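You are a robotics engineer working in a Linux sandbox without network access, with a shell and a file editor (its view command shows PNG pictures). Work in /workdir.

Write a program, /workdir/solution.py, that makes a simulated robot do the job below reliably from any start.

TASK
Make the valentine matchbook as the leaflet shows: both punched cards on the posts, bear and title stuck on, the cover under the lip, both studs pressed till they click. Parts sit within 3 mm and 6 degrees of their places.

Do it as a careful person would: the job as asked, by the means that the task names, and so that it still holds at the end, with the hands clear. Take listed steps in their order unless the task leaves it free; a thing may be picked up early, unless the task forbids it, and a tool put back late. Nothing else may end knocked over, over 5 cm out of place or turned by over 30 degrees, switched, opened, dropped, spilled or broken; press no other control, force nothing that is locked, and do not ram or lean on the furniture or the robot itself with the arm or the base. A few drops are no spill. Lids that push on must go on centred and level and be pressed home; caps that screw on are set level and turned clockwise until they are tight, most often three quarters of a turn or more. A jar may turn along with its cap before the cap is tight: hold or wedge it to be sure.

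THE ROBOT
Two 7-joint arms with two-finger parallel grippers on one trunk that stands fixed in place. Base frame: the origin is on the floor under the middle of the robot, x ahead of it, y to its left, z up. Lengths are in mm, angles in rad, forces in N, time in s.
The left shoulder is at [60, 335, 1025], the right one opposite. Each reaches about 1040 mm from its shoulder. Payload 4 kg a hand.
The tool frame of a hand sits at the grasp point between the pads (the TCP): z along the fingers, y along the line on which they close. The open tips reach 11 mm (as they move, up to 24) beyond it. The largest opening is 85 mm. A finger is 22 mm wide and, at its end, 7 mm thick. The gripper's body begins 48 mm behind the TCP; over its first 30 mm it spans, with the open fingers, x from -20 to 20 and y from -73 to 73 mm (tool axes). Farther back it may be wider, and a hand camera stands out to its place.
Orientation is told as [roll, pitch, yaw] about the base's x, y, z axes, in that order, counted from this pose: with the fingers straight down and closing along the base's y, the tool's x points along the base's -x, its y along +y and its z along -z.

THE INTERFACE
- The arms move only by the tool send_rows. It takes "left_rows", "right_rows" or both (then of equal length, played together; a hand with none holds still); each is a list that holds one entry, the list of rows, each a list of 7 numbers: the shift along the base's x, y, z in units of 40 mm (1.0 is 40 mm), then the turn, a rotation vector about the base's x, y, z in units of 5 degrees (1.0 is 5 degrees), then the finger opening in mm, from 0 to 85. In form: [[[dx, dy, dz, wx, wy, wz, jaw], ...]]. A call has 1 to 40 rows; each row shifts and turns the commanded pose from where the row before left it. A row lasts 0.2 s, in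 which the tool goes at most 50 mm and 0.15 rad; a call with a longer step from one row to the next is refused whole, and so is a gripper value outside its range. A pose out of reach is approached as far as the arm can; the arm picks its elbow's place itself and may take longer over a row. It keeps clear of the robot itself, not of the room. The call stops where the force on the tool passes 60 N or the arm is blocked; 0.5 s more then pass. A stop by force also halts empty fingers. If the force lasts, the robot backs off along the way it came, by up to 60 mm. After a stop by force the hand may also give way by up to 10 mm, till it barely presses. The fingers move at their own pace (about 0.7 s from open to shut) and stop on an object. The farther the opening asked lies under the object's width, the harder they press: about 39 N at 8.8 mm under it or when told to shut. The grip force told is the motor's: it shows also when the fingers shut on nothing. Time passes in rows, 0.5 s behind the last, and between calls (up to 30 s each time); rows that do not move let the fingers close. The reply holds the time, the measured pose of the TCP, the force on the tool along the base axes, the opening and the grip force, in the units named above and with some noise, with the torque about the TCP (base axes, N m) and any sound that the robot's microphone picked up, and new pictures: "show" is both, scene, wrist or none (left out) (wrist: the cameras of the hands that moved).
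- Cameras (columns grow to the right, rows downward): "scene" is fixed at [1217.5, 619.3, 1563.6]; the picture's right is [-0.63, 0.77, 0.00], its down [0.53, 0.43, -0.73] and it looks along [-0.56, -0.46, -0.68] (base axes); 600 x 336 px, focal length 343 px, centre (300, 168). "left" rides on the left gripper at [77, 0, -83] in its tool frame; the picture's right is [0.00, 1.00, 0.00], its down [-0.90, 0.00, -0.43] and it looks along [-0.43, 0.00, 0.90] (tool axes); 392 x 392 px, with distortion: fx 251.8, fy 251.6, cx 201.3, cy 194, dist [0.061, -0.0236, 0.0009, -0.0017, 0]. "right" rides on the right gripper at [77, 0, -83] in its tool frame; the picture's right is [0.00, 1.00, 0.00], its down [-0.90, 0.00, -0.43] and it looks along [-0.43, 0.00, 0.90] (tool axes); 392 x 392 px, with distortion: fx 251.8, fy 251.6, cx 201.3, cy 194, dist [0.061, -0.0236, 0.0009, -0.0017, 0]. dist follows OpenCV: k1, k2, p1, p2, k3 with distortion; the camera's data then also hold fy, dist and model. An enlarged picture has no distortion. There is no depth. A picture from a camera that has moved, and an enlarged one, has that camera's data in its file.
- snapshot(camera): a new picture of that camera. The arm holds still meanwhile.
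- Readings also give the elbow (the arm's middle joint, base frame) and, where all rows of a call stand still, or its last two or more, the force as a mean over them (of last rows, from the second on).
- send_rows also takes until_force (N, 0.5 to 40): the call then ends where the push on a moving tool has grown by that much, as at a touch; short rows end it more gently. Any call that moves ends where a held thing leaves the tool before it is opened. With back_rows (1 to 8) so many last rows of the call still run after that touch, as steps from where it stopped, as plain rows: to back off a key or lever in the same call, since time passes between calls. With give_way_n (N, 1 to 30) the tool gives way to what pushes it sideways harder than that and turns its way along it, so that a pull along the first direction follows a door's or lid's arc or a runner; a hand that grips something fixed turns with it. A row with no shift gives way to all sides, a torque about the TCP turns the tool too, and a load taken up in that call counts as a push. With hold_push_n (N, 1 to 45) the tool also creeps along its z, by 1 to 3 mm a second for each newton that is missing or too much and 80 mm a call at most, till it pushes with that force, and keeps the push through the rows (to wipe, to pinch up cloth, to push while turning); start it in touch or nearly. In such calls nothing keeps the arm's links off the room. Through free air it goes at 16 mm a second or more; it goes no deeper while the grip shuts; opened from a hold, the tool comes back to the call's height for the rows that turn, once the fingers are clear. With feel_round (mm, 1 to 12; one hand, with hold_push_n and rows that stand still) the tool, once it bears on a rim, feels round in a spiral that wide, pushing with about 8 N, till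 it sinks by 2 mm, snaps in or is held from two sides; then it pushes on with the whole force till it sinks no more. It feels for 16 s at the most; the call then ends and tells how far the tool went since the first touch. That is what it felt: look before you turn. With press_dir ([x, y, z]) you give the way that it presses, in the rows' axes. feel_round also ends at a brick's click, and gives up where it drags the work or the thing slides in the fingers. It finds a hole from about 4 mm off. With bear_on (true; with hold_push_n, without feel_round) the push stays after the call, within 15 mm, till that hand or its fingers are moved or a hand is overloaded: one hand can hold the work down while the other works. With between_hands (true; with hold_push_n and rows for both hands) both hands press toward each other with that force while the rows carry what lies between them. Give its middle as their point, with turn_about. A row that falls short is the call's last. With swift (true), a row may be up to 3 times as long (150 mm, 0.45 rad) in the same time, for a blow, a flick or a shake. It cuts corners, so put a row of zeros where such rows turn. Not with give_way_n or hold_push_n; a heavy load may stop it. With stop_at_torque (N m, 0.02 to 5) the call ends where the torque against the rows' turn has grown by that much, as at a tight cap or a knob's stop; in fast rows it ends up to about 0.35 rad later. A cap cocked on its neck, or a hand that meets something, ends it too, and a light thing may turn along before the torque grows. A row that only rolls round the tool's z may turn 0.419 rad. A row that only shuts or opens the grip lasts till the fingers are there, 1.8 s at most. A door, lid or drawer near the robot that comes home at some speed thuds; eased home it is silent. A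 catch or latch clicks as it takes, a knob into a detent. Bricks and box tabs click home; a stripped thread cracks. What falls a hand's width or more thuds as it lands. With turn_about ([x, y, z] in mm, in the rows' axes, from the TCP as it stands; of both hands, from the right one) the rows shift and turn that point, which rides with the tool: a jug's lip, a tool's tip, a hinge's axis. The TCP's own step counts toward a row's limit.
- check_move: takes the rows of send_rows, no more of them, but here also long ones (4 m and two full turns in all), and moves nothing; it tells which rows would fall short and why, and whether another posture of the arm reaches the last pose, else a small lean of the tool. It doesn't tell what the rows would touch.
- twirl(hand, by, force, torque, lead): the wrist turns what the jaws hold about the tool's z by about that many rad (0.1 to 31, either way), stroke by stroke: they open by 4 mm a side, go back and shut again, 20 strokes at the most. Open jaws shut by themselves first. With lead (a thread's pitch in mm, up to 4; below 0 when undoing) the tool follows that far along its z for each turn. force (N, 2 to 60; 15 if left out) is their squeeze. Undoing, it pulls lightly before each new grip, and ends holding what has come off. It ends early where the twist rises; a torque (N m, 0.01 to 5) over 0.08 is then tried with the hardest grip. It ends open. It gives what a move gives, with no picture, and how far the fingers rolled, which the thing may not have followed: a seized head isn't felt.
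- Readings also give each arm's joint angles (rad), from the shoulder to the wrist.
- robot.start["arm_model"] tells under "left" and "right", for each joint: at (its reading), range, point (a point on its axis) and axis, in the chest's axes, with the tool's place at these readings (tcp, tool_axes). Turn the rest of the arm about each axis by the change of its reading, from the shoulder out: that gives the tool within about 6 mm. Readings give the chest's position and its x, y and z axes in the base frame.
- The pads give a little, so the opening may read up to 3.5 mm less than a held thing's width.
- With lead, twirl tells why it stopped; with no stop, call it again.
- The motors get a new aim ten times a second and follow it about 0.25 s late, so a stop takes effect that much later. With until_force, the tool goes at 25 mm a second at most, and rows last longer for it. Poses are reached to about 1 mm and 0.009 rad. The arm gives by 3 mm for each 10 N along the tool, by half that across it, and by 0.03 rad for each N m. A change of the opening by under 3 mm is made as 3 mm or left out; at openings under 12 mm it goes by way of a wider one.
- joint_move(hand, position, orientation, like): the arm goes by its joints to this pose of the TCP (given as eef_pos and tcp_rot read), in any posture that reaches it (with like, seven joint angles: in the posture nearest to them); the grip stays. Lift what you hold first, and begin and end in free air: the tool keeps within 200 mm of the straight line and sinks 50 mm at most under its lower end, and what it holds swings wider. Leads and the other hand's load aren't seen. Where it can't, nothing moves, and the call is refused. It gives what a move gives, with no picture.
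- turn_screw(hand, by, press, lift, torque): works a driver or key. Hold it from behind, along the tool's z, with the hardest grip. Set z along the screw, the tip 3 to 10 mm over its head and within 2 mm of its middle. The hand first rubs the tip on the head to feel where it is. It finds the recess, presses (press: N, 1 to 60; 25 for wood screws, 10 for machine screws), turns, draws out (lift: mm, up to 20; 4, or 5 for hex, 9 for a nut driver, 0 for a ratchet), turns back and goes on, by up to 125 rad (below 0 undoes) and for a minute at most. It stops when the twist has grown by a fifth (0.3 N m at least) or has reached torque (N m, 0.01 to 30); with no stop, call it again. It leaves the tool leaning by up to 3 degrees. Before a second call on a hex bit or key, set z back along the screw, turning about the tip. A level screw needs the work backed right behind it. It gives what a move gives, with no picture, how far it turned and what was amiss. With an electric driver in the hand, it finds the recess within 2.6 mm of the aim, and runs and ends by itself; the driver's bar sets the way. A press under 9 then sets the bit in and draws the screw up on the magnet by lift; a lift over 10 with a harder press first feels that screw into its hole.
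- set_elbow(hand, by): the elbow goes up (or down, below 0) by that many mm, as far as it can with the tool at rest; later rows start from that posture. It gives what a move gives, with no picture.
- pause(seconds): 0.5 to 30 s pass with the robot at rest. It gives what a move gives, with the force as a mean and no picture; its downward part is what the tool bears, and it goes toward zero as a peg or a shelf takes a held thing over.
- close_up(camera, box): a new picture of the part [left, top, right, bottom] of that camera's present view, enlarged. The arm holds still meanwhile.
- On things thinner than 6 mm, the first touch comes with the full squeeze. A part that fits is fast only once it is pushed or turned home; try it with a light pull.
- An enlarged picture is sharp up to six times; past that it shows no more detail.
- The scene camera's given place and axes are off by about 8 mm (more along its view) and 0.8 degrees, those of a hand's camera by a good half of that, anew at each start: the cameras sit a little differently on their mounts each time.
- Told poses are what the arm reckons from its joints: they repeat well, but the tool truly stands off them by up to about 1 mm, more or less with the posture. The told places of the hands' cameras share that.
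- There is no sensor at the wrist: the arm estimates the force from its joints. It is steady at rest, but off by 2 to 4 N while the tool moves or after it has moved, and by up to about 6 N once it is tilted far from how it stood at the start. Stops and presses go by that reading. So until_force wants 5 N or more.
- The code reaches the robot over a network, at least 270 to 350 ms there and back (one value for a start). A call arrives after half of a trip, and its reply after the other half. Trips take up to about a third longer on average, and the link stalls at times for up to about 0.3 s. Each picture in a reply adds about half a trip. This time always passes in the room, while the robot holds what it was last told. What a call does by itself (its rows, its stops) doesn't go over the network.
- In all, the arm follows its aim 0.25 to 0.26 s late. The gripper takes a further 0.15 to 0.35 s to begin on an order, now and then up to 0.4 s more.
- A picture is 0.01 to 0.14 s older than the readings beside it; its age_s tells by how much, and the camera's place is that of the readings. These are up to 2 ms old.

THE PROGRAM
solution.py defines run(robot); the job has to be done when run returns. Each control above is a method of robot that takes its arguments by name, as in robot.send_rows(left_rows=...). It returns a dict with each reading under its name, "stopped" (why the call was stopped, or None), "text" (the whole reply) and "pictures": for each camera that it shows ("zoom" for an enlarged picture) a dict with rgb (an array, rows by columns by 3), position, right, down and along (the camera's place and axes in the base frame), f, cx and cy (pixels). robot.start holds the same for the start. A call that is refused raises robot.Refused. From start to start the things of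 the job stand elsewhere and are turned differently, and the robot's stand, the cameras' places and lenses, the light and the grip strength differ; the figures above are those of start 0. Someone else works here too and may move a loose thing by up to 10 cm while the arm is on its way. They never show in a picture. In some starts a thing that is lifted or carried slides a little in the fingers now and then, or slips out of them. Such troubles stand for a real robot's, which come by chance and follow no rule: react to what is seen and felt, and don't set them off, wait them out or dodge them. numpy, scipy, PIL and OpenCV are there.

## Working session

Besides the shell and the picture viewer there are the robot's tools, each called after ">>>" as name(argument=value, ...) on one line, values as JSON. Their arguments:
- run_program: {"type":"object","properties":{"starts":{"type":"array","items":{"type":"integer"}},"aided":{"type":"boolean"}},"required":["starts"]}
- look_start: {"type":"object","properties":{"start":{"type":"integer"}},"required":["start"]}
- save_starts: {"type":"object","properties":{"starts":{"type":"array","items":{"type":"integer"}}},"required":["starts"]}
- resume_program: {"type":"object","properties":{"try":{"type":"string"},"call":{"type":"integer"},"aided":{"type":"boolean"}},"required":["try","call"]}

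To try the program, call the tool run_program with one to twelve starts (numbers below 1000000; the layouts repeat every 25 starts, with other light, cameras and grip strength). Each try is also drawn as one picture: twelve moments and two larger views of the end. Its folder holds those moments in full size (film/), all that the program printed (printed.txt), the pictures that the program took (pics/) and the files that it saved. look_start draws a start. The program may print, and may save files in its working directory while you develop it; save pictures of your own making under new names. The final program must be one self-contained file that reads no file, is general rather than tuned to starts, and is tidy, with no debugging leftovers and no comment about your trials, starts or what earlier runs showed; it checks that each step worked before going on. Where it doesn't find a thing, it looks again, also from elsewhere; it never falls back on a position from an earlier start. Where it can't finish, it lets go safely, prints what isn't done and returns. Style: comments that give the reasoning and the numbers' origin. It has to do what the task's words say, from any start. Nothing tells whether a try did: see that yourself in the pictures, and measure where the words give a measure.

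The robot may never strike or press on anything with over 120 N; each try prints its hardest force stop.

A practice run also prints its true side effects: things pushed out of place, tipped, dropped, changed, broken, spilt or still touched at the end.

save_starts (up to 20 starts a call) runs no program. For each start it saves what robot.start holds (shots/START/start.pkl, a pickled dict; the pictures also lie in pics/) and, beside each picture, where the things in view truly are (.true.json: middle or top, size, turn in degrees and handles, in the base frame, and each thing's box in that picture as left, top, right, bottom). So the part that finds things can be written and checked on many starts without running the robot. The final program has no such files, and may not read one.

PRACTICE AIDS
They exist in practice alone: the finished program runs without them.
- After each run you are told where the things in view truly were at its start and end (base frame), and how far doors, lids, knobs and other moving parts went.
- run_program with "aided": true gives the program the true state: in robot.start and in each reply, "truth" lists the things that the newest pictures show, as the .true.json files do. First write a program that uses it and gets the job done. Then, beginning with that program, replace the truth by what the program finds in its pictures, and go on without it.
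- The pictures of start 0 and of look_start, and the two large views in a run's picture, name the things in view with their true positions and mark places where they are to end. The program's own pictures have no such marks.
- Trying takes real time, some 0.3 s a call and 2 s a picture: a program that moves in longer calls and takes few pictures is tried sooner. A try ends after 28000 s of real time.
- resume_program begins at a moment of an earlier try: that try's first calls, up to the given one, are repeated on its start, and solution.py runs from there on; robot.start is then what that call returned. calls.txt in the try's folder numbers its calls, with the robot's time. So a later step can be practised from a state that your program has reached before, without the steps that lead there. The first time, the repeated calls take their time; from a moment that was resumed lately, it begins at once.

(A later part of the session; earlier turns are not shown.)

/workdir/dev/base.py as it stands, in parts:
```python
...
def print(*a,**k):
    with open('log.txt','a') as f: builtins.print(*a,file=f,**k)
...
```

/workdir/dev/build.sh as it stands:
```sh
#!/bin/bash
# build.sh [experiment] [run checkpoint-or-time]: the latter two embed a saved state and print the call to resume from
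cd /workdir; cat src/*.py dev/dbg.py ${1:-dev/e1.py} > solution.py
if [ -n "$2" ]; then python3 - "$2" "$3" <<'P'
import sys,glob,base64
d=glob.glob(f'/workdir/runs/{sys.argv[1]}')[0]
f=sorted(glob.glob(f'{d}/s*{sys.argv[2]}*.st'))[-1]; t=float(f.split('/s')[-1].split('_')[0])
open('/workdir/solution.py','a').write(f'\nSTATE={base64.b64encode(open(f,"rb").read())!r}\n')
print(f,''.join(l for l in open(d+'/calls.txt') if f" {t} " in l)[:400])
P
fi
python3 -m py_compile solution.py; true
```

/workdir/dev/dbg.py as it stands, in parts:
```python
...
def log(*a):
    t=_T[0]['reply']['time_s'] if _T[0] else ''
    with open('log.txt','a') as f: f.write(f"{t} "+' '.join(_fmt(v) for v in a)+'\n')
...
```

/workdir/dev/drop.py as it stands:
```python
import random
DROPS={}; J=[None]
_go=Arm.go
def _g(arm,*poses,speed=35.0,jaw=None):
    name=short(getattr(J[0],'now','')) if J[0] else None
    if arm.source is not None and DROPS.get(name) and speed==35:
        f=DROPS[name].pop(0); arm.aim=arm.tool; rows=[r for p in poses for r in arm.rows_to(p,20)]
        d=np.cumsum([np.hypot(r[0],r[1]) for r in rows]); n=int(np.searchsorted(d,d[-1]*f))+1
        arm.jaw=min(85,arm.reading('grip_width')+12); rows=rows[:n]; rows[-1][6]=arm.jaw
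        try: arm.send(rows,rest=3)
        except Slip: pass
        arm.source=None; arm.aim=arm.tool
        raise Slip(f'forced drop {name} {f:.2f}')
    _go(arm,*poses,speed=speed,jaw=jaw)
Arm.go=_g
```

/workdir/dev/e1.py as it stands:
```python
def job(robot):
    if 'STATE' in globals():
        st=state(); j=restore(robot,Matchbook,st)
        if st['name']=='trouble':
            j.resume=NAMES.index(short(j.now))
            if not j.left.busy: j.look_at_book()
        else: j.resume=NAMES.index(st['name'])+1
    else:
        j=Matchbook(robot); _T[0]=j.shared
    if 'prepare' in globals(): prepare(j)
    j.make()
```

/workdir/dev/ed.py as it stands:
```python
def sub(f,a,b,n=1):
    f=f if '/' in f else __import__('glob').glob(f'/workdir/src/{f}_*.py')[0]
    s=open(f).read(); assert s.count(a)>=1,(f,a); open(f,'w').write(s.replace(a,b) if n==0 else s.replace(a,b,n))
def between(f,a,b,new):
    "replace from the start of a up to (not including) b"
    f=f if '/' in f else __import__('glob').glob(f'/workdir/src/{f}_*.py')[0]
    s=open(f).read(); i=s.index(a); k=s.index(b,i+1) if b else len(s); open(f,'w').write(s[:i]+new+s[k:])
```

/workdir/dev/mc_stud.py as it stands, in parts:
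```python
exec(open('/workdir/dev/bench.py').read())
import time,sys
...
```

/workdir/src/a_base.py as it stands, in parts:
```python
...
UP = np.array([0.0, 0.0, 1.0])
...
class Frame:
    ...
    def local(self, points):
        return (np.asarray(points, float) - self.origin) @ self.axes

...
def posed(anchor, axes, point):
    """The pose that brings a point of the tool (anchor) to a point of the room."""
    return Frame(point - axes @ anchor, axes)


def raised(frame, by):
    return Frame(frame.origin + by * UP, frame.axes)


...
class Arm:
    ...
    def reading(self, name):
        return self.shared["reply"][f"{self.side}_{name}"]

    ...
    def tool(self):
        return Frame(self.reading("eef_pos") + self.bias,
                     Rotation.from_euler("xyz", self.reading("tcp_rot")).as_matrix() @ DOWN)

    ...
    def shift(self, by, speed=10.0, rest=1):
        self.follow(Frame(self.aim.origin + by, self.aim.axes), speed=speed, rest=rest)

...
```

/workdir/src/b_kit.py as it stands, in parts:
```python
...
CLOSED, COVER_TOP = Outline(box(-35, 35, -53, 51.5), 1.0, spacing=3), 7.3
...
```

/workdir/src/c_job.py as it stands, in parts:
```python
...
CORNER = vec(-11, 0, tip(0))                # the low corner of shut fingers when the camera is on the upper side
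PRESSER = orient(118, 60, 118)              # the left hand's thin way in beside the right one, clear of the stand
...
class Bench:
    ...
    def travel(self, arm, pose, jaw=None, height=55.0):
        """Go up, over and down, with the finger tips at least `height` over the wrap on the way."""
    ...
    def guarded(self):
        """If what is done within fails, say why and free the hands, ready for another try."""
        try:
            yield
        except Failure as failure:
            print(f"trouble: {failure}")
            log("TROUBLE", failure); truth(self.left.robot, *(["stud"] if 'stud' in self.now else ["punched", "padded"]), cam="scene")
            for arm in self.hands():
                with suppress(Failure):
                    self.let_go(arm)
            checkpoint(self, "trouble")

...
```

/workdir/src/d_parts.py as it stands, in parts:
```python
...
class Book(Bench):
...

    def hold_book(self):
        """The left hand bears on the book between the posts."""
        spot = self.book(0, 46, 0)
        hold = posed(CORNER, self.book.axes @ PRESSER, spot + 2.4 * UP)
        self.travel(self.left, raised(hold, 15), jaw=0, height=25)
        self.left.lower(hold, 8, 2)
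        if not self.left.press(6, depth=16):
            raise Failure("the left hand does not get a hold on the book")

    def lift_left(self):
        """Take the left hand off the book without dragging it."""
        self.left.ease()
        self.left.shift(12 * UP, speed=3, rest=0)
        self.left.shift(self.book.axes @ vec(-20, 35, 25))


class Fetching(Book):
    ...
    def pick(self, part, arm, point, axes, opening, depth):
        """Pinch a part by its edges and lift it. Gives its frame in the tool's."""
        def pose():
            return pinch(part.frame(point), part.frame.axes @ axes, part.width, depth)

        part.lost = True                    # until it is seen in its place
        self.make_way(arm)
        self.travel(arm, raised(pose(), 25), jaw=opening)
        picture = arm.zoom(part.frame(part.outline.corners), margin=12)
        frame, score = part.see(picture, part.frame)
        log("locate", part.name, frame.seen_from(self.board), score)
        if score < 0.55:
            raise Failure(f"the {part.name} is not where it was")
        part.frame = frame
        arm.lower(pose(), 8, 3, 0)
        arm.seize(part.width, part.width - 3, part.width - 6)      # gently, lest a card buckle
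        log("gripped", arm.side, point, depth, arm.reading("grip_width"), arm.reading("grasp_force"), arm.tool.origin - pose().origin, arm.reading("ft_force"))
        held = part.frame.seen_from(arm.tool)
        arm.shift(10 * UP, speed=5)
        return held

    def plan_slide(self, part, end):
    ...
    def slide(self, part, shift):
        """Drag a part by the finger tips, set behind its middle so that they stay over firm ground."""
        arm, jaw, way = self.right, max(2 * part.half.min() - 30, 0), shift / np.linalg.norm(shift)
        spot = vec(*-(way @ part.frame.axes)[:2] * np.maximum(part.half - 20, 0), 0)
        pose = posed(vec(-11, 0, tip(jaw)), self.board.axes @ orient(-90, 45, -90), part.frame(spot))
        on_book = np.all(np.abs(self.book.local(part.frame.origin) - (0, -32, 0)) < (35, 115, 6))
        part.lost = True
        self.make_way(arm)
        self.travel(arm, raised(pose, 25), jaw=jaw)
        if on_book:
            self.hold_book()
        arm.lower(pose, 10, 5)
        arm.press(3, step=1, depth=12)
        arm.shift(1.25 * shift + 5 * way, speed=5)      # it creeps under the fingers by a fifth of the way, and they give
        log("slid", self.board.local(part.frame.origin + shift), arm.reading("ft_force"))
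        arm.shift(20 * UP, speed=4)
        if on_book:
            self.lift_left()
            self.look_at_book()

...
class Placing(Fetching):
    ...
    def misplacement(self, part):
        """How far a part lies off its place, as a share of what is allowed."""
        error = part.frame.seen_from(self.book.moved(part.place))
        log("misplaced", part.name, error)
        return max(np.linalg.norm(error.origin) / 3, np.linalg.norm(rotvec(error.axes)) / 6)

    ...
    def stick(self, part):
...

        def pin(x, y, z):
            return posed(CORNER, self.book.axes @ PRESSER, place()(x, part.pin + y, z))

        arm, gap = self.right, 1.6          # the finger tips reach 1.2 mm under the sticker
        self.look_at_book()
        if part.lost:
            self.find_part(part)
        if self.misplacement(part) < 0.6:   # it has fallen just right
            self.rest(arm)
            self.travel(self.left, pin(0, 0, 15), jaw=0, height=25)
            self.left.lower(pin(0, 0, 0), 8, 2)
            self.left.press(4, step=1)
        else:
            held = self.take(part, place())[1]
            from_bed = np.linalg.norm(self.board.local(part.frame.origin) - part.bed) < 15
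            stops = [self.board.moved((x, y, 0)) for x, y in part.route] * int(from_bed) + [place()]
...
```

```bash
cd /workdir; cat > /tmp/e.py <<'P'
import sys; sys.path.insert(0,'/workdir/dev')
from ed import *
between('d','    def hold_book(','        self.travel(self.left, raised(hold','''    def on_book(self, part, end=82):
        """Whether a part's middle lies on the book, short of this y."""
        x, y, z = self.book.local(part.frame.origin)
        return abs(x) < 35 and (-53 if self.closed else -147) < y < end and z > -3

    def hold_book(self):
        """The left hand bears on the book between the posts, or on the cover once it is shut."""
        hold = posed(CORNER, self.book.axes @ PRESSER, self.book((0, 15, COVER_TOP) if self.closed else (0, 46, 2.4)))
''')
sub('d','        on_book = np.all(np.abs(self.book.local(part.frame.origin) - (0, -32, 0)) < (35, 115, 6))\n','        on_book = self.on_book(part, end=5)\n')
sub('d','''        arm.shift(10 * UP, speed=5)
        return held
''','''        if isinstance(part, Sticker) and self.on_book(part, end=5):      # its glue may have taken there
            self.hold_book()
            arm.shift(10 * UP, speed=1)
            log("peeled", arm.reading("ft_force"), arm.tool.origin - pose().origin)
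            self.lift_left()
        else:
            arm.shift(10 * UP, speed=5)
        return held
''')
sub('d','self.misplacement(part) < 0.6:','self.misplacement(part) < 0.8:')
sub('c','''            print(f"trouble: {failure}")
''','''            print(f"trouble: {failure}")
''')
P
python3 /tmp/e.py; echo 'def print(*a,**k): pass' >> dev/dbg.py; sed -i 's/; print(.CRASH.)$//' dev/dbg.py
cat > /tmp/p.py <<'P'
def prepare(j):
    J[0]=j; DROPS.update({'bear':[.9],'title':[.88],'stud1':[.5],'stud2':[.85]})
P
cat dev/drop.py /tmp/p.py dev/e1.py > dev/e5.py; dev/build.sh dev/e5.py 049_start19 pink
```

```text
/workdir/runs/049_start19/s0431.8_pink.st 208 431.8 s send_rows
```

>>> resume_program(try="049_start19", call=208, aided=true)

```text
start 19: the program ran to its end; ended at 1670 s after 594 calls; force stops 0; side effects: none; picture: runs/050_start19/film.png
truly, at the start (base frame, mm): blue punched card middle [725.0, 255.0, 771.0], turned 178.0 degrees; pink punched card middle [725.0, -175.0, 771.0], turned -178.0 degrees; padded bear sticker middle [630.0, 238.0, 771.0], turned 180.0 degrees; padded title sticker middle [630.0, -195.0, 771.0], turned 180.0 degrees; red press stud middle [671.0, -92.0, 766.0], turned -107.0 degrees; red press stud middle [632.0, -2.0, 766.0], turned 155.0 degrees; matchbook wrap front cover middle [690.0, -33.0, 768.0], turned to -0.0 degrees (shut 90.0, open 0.0); matchbook wrap spine middle [690.0, 14.0, 768.0], turned to -0.0 degrees (shut 90.0, open 0.0); grey project board middle [685.0, 40.0, 760.0], turned -90.0 degrees; matchbook wrap middle [690.0, 70.0, 768.0], turned 180.0 degrees; matchbook wrap foot fold middle [690.0, 126.0, 768.0], turned to 0.0 degrees (shut 90.0, open 0.0); matchbook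 wrap lip middle [690.0, 141.0, 768.0], turned to 0.0 degrees (shut 90.0, open 0.0); matchbook leaflet middle [671.0, 596.0, 883.0], turned -86.0 degrees; floral card scrap middle [886.0, -104.0, 756.0], turned -92.0 degrees
truly, at the end (base frame, mm): blue punched card middle [616.0, 16.0, 769.0], turned -169.0 degrees; pink punched card middle [615.0, 6.0, 770.0], turned -171.0 degrees; padded bear sticker middle [614.0, 15.0, 772.0], turned -171.0 degrees; padded title sticker middle [592.0, -285.0, 771.0], turned -180.0 degrees; red press stud middle [553.0, -722.0, 757.0], turned 50.0 degrees; red press stud middle [624.0, 59.0, 782.0], turned 43.0 degrees; matchbook leaflet middle [671.0, 596.0, 883.0], turned -86.0 degrees
truly, parts that move: matchbook wrap front cover turns from 90 (shut) to 0 (open) degrees: -0 at the start, -0.1 to 162.4 on the way, 142.3 at the end; matchbook wrap spine turns from 90 (shut) to 0 (open) degrees: -0 at the start, -2 to 49.3 on the way, 18.1 at the end; matchbook wrap foot fold turns from 90 (shut) to 0 (open) degrees: 0 at the start, 0 to 112.6 on the way, 101.3 at the end; matchbook wrap lip turns from 90 (shut) to 0 (open) degrees: 0 at the start, 0 to 95.1 on the way, 76.5 at the end
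```

```bash
cd /workdir; cut -c1-210 runs/050_start19/log.txt | grep -v -E "rest |NEAR|see stud" | head -90
```

```text
434.4 book coarse <[-2.84, -0.71, 0.0] y0.23 t0.0> 0.91
434.4 book <[-0.69, 0.96, 0.4] y0.22 t0.0> 198
434.4    TRUE wrap foot fold:0.1 | wrap front cover:-0.0 | wrap lip:-0.0 | wrap spine:0.3 | wrap:[689, 71, 768] y-180.0 t0
434.4 misplaced bear <[-59.55, 175.5, -0.54] y0.36 t0.0>
439.8 locate bear <[-61.37, 168.73, 4.26] y0.57 t0.0> 0.96
448.8 gripped right [0.0, -8.0, 0.0] 3.60 24.80 18.20 [-0.08, 0.1, 0.1] [1.2, -3.7, 0.9]
454.7 TROUBLE forced drop bear 0.90
454.7    TRUE bear sticker:[690, 81, 773] y179.0 t0 | blue card:[690, 73, 770] y-180.0 t0 | pink card:[689, 73, 771] y180.0 t0 | title sticker:[630, -195, 771] y180.0 t0
459.7 book coarse <[-2.69, 0.95, 0.0] y0.22 t0.0> 0.92
459.7 book <[-0.97, 0.8, 0.37] y0.28 t0.0> 198
459.7    TRUE wrap foot fold:0.1 | wrap front cover:-0.0 | wrap lip:-0.0 | wrap spine:0.3 | wrap:[689, 71, 768] y-180.0 t0
462.8 book coarse <[-2.97, 0.79, 0.0] y0.28 t0.0> 0.93
462.8 book <[-1.05, 0.82, 0.34] y0.23 t0.0> 198
462.8    TRUE wrap foot fold:0.1 | wrap front cover:-0.0 | wrap lip:-0.0 | wrap spine:0.3 | wrap:[689, 71, 768] y-180.0 t0
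467.4 found bear <[-58.3, 161.82, 3.4] y5.07 t0.0> [0.0, 0.0, 0.0] 0.21 0.17
467.4    TRUE bear sticker:[690, 81, 773] y179.0 t0
482.9 spotted bear [18.0, 250.0] 0.37 [-0.0, 10.0] 0.71 [-0.0, 10.0] 0.40 [-60.0, -264.0] 0.46
487.4 found bear <[-0.0, 11.5, 4.8] y-0.75 t0.0> [0.0, 0.0, 0.0] 0.76 0.95
487.4    TRUE bear sticker:[690, 81, 773] y179.0 t0
487.4 misplaced bear <[1.09, 18.18, 0.0] y-0.98 t0.0>
493.5 locate bear <[-0.5, 11.51, 4.8] y-0.75 t0.0> 0.93
502.4 gripped right [0.0, -8.0, 0.0] 2.60 24.80 17.50 [0.43, -0.13, 0.57] [3.4, -0.8, -0.7]
505.6 book <[-0.55, 1.47, 0.1] y0.22 t0.0> 87
517.5 lowered [0.51, 0.43, 1.5] [-0.2, -2.4, -0.8]
530.0 pinned [0.03, 16.88, 0.01] [1.9, 2.4, 1.1] [0.0, -2.3, -2.5]
539.5 pressed [-0.0, 16.91, -0.63] [0.7, 2.7, 4.2]
552.1 book coarse <[-2.54, -0.54, 0.0] y0.22 t0.0> 0.93
552.1 book <[-0.73, 1.23, 0.49] y0.21 t0.0> 198
552.1    TRUE wrap foot fold:0.1 | wrap front cover:-0.0 | wrap lip:-0.0 | wrap spine:0.2 | wrap:[689, 71, 768] y-180.0 t0
552.1 misplaced bear <[0.5, 0.5, 0.0] y0.00 t0.0>
552.1 CHECKPOINT bear
552.1    TRUE bear sticker:[690, 64, 773] y179.0 t0 | blue card:[690, 73, 770] y-179.0 t0 | pink card:[689, 55, 771] y180.0 t0
562.9 strays
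587.8 book <[-0.57, 1.23, 0.24] y0.23 t0.0> 166
642.2 cover held [-0.04, 5.03, 5.07] [0.6, 0.2, 13.0]
642.2    HINGE cover down spine 41.4 cover 136.4 foot 0.4 lip -0.0 | [690.0, 72.0, 768.0] y-180.0 t0
642.2 CHECKPOINT cover
646.5 book <[0.35, 2.36, -0.65] y0.09 t0.0> 77
646.5 cover check 0.12
687.9 lip held [-21.48, 44.05, 5.88] [0.9, 2.3, 3.3]
687.9    HINGE lip down spine 39.0 cover 139.0 foot 85.3 lip 94.3 | [691.0, 72.0, 768.0] y-180.0 t0
692.4 CHECKPOINT folded
715.3 held stud [-0.13, 0.36, -0.0] 0.64
715.3    TRUE red press stud:[709, 91, 789] y2.0 t0
715.3 socket [19.4, 43.8, 6.6] 0.13
715.3 lip check 0.30
720.7 over socket [0.03, 0.32, 2.69]
728.1 entered [-0.13, 0.79, -0.53] [0.1, -0.3, 7.0]
744.9    REPLY right heard: snap q [9.0, 82.0, -62.0, 34.0, 31.0, 61.0, 61.0] tool [709.9, 112.5, 804.7]
744.9 pressed [0.17, 1.92, -3.19] [-3.5, 0.3, 23.3]
751.9    HINGE stud 1 spine 13.7 cover 133.5 foot 89.1 lip 93.4 | [691.0, 71.0, 768.0] y179.0 t0
758.3 CHECKPOINT stud1
761.1 TROUBLE the right arm did not reach the pose asked of it
761.1    TRUE red press stud:[628, -76, 782] y1.0 t5
776.0 book coarse <[-41.53, -75.71, 7.3] y0.09 t0.0> 0.57
776.0 book <[-45.12, -76.18, 0.0] y0.46 t0.0> 54
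776.0    TRUE wrap foot fold:96.7 | wrap front cover:130.1 | wrap lip:81.6 | wrap spine:13.9 | wrap:[609, -118, 766] y176.0 t12
784.1 strays [-112.37, -252.93, -2.0] [-52.24, -146.56, -2.0]
794.6 stud [-113.51, -250.94, 4.43] [-0.0, -0.0, 1.0] error 0.30 ground -7.57
794.6 plan right [36.0, -0.09, -90.14] [36.0, -0.09, -90.14] [-75.0, -205.0, 5.5]
812.6 held stud [0.7, 0.31, -0.0] 0.58
812.6    TRUE red press stud:[604, -61, 783] y22.0 t14 | red press stud:[615, -160, 779] y-105.0 t0
812.6 holder <[-73.0, -206.16, -2.36] y-4.16 t0.0> 0.42
822.2 in holder -3.33 [-5.0, -3.4, 15.3]
829.6    REPLY right the right tool went since the first touch: [1.7, -4.0, -6.0] / stopped in row 3 (right hand): it sank and bears again, or is held from two sides; the commanded pose is now the measured one 
829.6 felt round 2.75 [0.9, -1.6, -0.6]
835.4    TRUE red press stud:[574, -38, 774] y41.0 t8 | red press stud:[623, -149, 765] y-177.0 t90
844.1 stud [-66.65, -221.5, -4.0] [0.04, -1.0, 0.0] error 0.20 ground -11.08
844.1 plan right [59.95, 2.55, -87.56] [-28.96, 7.84, -105.14] [-75.0, -205.0, 5.5]
863.8    TRUE red press stud:[574, -38, 774] y41.0 t8 | red press stud:[608, -158, 781] y-142.0 t0
863.8 holder <[-73.94, -203.99, -2.55] y4.56 t0.0> 0.35
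871.1 in holder -1.40 [-3.1, -3.4, 4.6]
888.1    REPLY right the right tool went since the first touch: [0.4, 0.0, 0.0] q [46.0, 78.0, 60.0, 38.0, 148.0, -96.0, -118.0] tool [619.4, -117.7, 794.1]
888.1 felt round -1.32 [0.0, -2.2, 5.3]
893.8    TRUE red press stud:[535, -27, 769] y64.0 t8 | red press stud:[553, -115, 765] y-45.0 t90
898.8 TROUBLE no stud is to be seen where one should be
898.8    TRUE red press stud:[535, -27, 769] y64.0 t8 | red press stud:[553, -115, 765] y-45.0 t90
910.6 strays [-152.79, -95.45, -2.0] [-135.57, -183.17, -2.0]
920.7 stud [-155.12, -96.38, 4.84] [-0.0, 0.0, 1.0] error 0.35 ground -7.16
920.7 plan right [36.0, -0.09, -90.14] [36.0, -0.09, -90.14] [-75.0, -160.0, 5.5]
940.9 held stud [0.18, 0.29, 0.0] 0.36
940.9    TRUE red press stud:[615, -118, 780] y62.0 t6
940.9 holder <[-73.35, -160.5, -1.06] y-1.24 t0.0> 0.30
950.4 in holder -4.73 [-0.3, -6.6, 18.0]
967.5    REPLY right the right tool went since the first touch: [-0.9, -0.5, 0.2] q [23.0, 56.0, 33.0, 83.0, 109.0, -70.0, -52.0] tool [617.3, -96.0, 805.6]
967.5 felt round -4.96 [2.6, -4.2, 5.2]
973.5    TRUE red press stud:[620, -92, 780] y58.0 t0
982.2 stud [-69.74, -161.92, 15.46] [-0.0, 0.0, 1.0] error 0.34 ground 3.46
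982.2 plan right [36.0, -0.09, -90.14] [36.0, -0.09, -90.14] [-75.0, -160.0, 5.5]
999.5 held stud [-1.25, 0.14, -0.0] 0.47
```

```bash
cd /workdir; ls; ls dev src; wc -l src/*.py; cat dev/build.sh; cat dev/drop.py; cat dev/e4.py
```

```text
__pycache__
dev
pics
runs
shots
solution.py
src
start0
dev:
base.py
bench.py
build.sh
dbg.py
drop.py
e1.py
e2.py
e3.py
e4.py
e5.py
ed.py
final.py
hh.py
last.sh
lay.py
leaf34.png
lg.sh
mc_stud.py
mont.py
off.py
sm.sh
stitch.py
t_hunt.py
t_insp.py
t_socket.py
t_stud.py
util.py

src:
a_base.py
b_kit.py
c_job.py
d_parts.py
e_folds.py
f_studs.py
g_main.py
  462 src/a_base.py
  198 src/b_kit.py
  155 src/c_job.py
  358 src/d_parts.py
   98 src/e_folds.py
  354 src/f_studs.py
   79 src/g_main.py
 1704 total
#!/bin/bash
# build.sh [experiment] [run checkpoint-or-time]: the latter two embed a saved state and print the call to resume from
cd /workdir; cat src/*.py dev/dbg.py ${1:-dev/e1.py} > solution.py
if [ -n "$2" ]; then python3 - "$2" "$3" <<'P'
import sys,glob,base64
d=glob.glob(f'/workdir/runs/{sys.argv[1]}')[0]
f=sorted(glob.glob(f'{d}/s*{sys.argv[2]}*.st'))[-1]; t=float(f.split('/s')[-1].split('_')[0])
open('/workdir/solution.py','a').write(f'\nSTATE={base64.b64encode(open(f,"rb").read())!r}\n')
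print(f,''.join(l for l in open(d+'/calls.txt') if f" {t} " in l)[:400])
P
fi
python3 -m py_compile solution.py; true
import random
DROPS={}; J=[None]
_go=Arm.go
def _g(arm,*poses,speed=35.0,jaw=None):
    name=short(getattr(J[0],'now','')) if J[0] else None
    if arm.source is not None and DROPS.get(name) and speed==35:
        f=DROPS[name].pop(0); arm.aim=arm.tool; rows=[r for p in poses for r in arm.rows_to(p,20)]
        d=np.cumsum([np.hypot(r[0],r[1]) for r in rows]); n=int(np.searchsorted(d,d[-1]*f))+1
        arm.jaw=min(85,arm.reading('grip_width')+12); rows=rows[:n]; rows[-1][6]=arm.jaw
        try: arm.send(rows,rest=3)
        except Slip: pass
        arm.source=None; arm.aim=arm.tool
        raise Slip(f'forced drop {name} {f:.2f}')
    _go(arm,*poses,speed=speed,jaw=jaw)
Arm.go=_g
import random
DROPS={}; J=[None]
_go=Arm.go
def _g(arm,*poses,speed=35.0,jaw=None):
    name=short(getattr(J[0],'now','')) if J[0] else None
    if arm.source is not None and DROPS.get(name) and speed==35:
        f=DROPS[name].pop(0); arm.aim=arm.tool; rows=[r for p in poses for r in arm.rows_to(p,20)]
        d=np.cumsum([np.hypot(r[0],r[1]) for r in rows]); n=int(np.searchsorted(d,d[-1]*f))+1
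        arm.jaw=min(85,arm.reading('grip_width')+12); rows=rows[:n]; rows[-1][6]=arm.jaw
        try: arm.send(rows,rest=3)
        except Slip: pass
        arm.source=None; arm.aim=arm.tool
        raise Slip(f'forced drop {name} {f:.2f}')
    _go(arm,*poses,speed=speed,jaw=jaw)
Arm.go=_g
def prepare(j):
    J[0]=j; rnd=random.Random(int(abs(j.right.tool.origin[0])*100)); u=rnd.uniform
    DROPS.update({'parked':[u(.3,1)],'stud1':[u(.1,1)],'stud2':[u(.4,1)],'title':[u(0,1),u(.3,1)]})
    DROPS[rnd.choice(['blue','pink','pink','bear','bear'])]=[u(.2,1)]
def job(robot):
    if 'STATE' in globals():
        st=state(); j=restore(robot,Matchbook,st)
        if st['name']=='trouble':
            j.resume=NAMES.index(short(j.now))
            if not j.left.busy: j.look_at_book()
        else: j.resume=NAMES.index(st['name'])+1
    else:
        j=Matchbook(robot); _T[0]=j.shared
    if 'prepare' in globals(): prepare(j)
    j.make()
```

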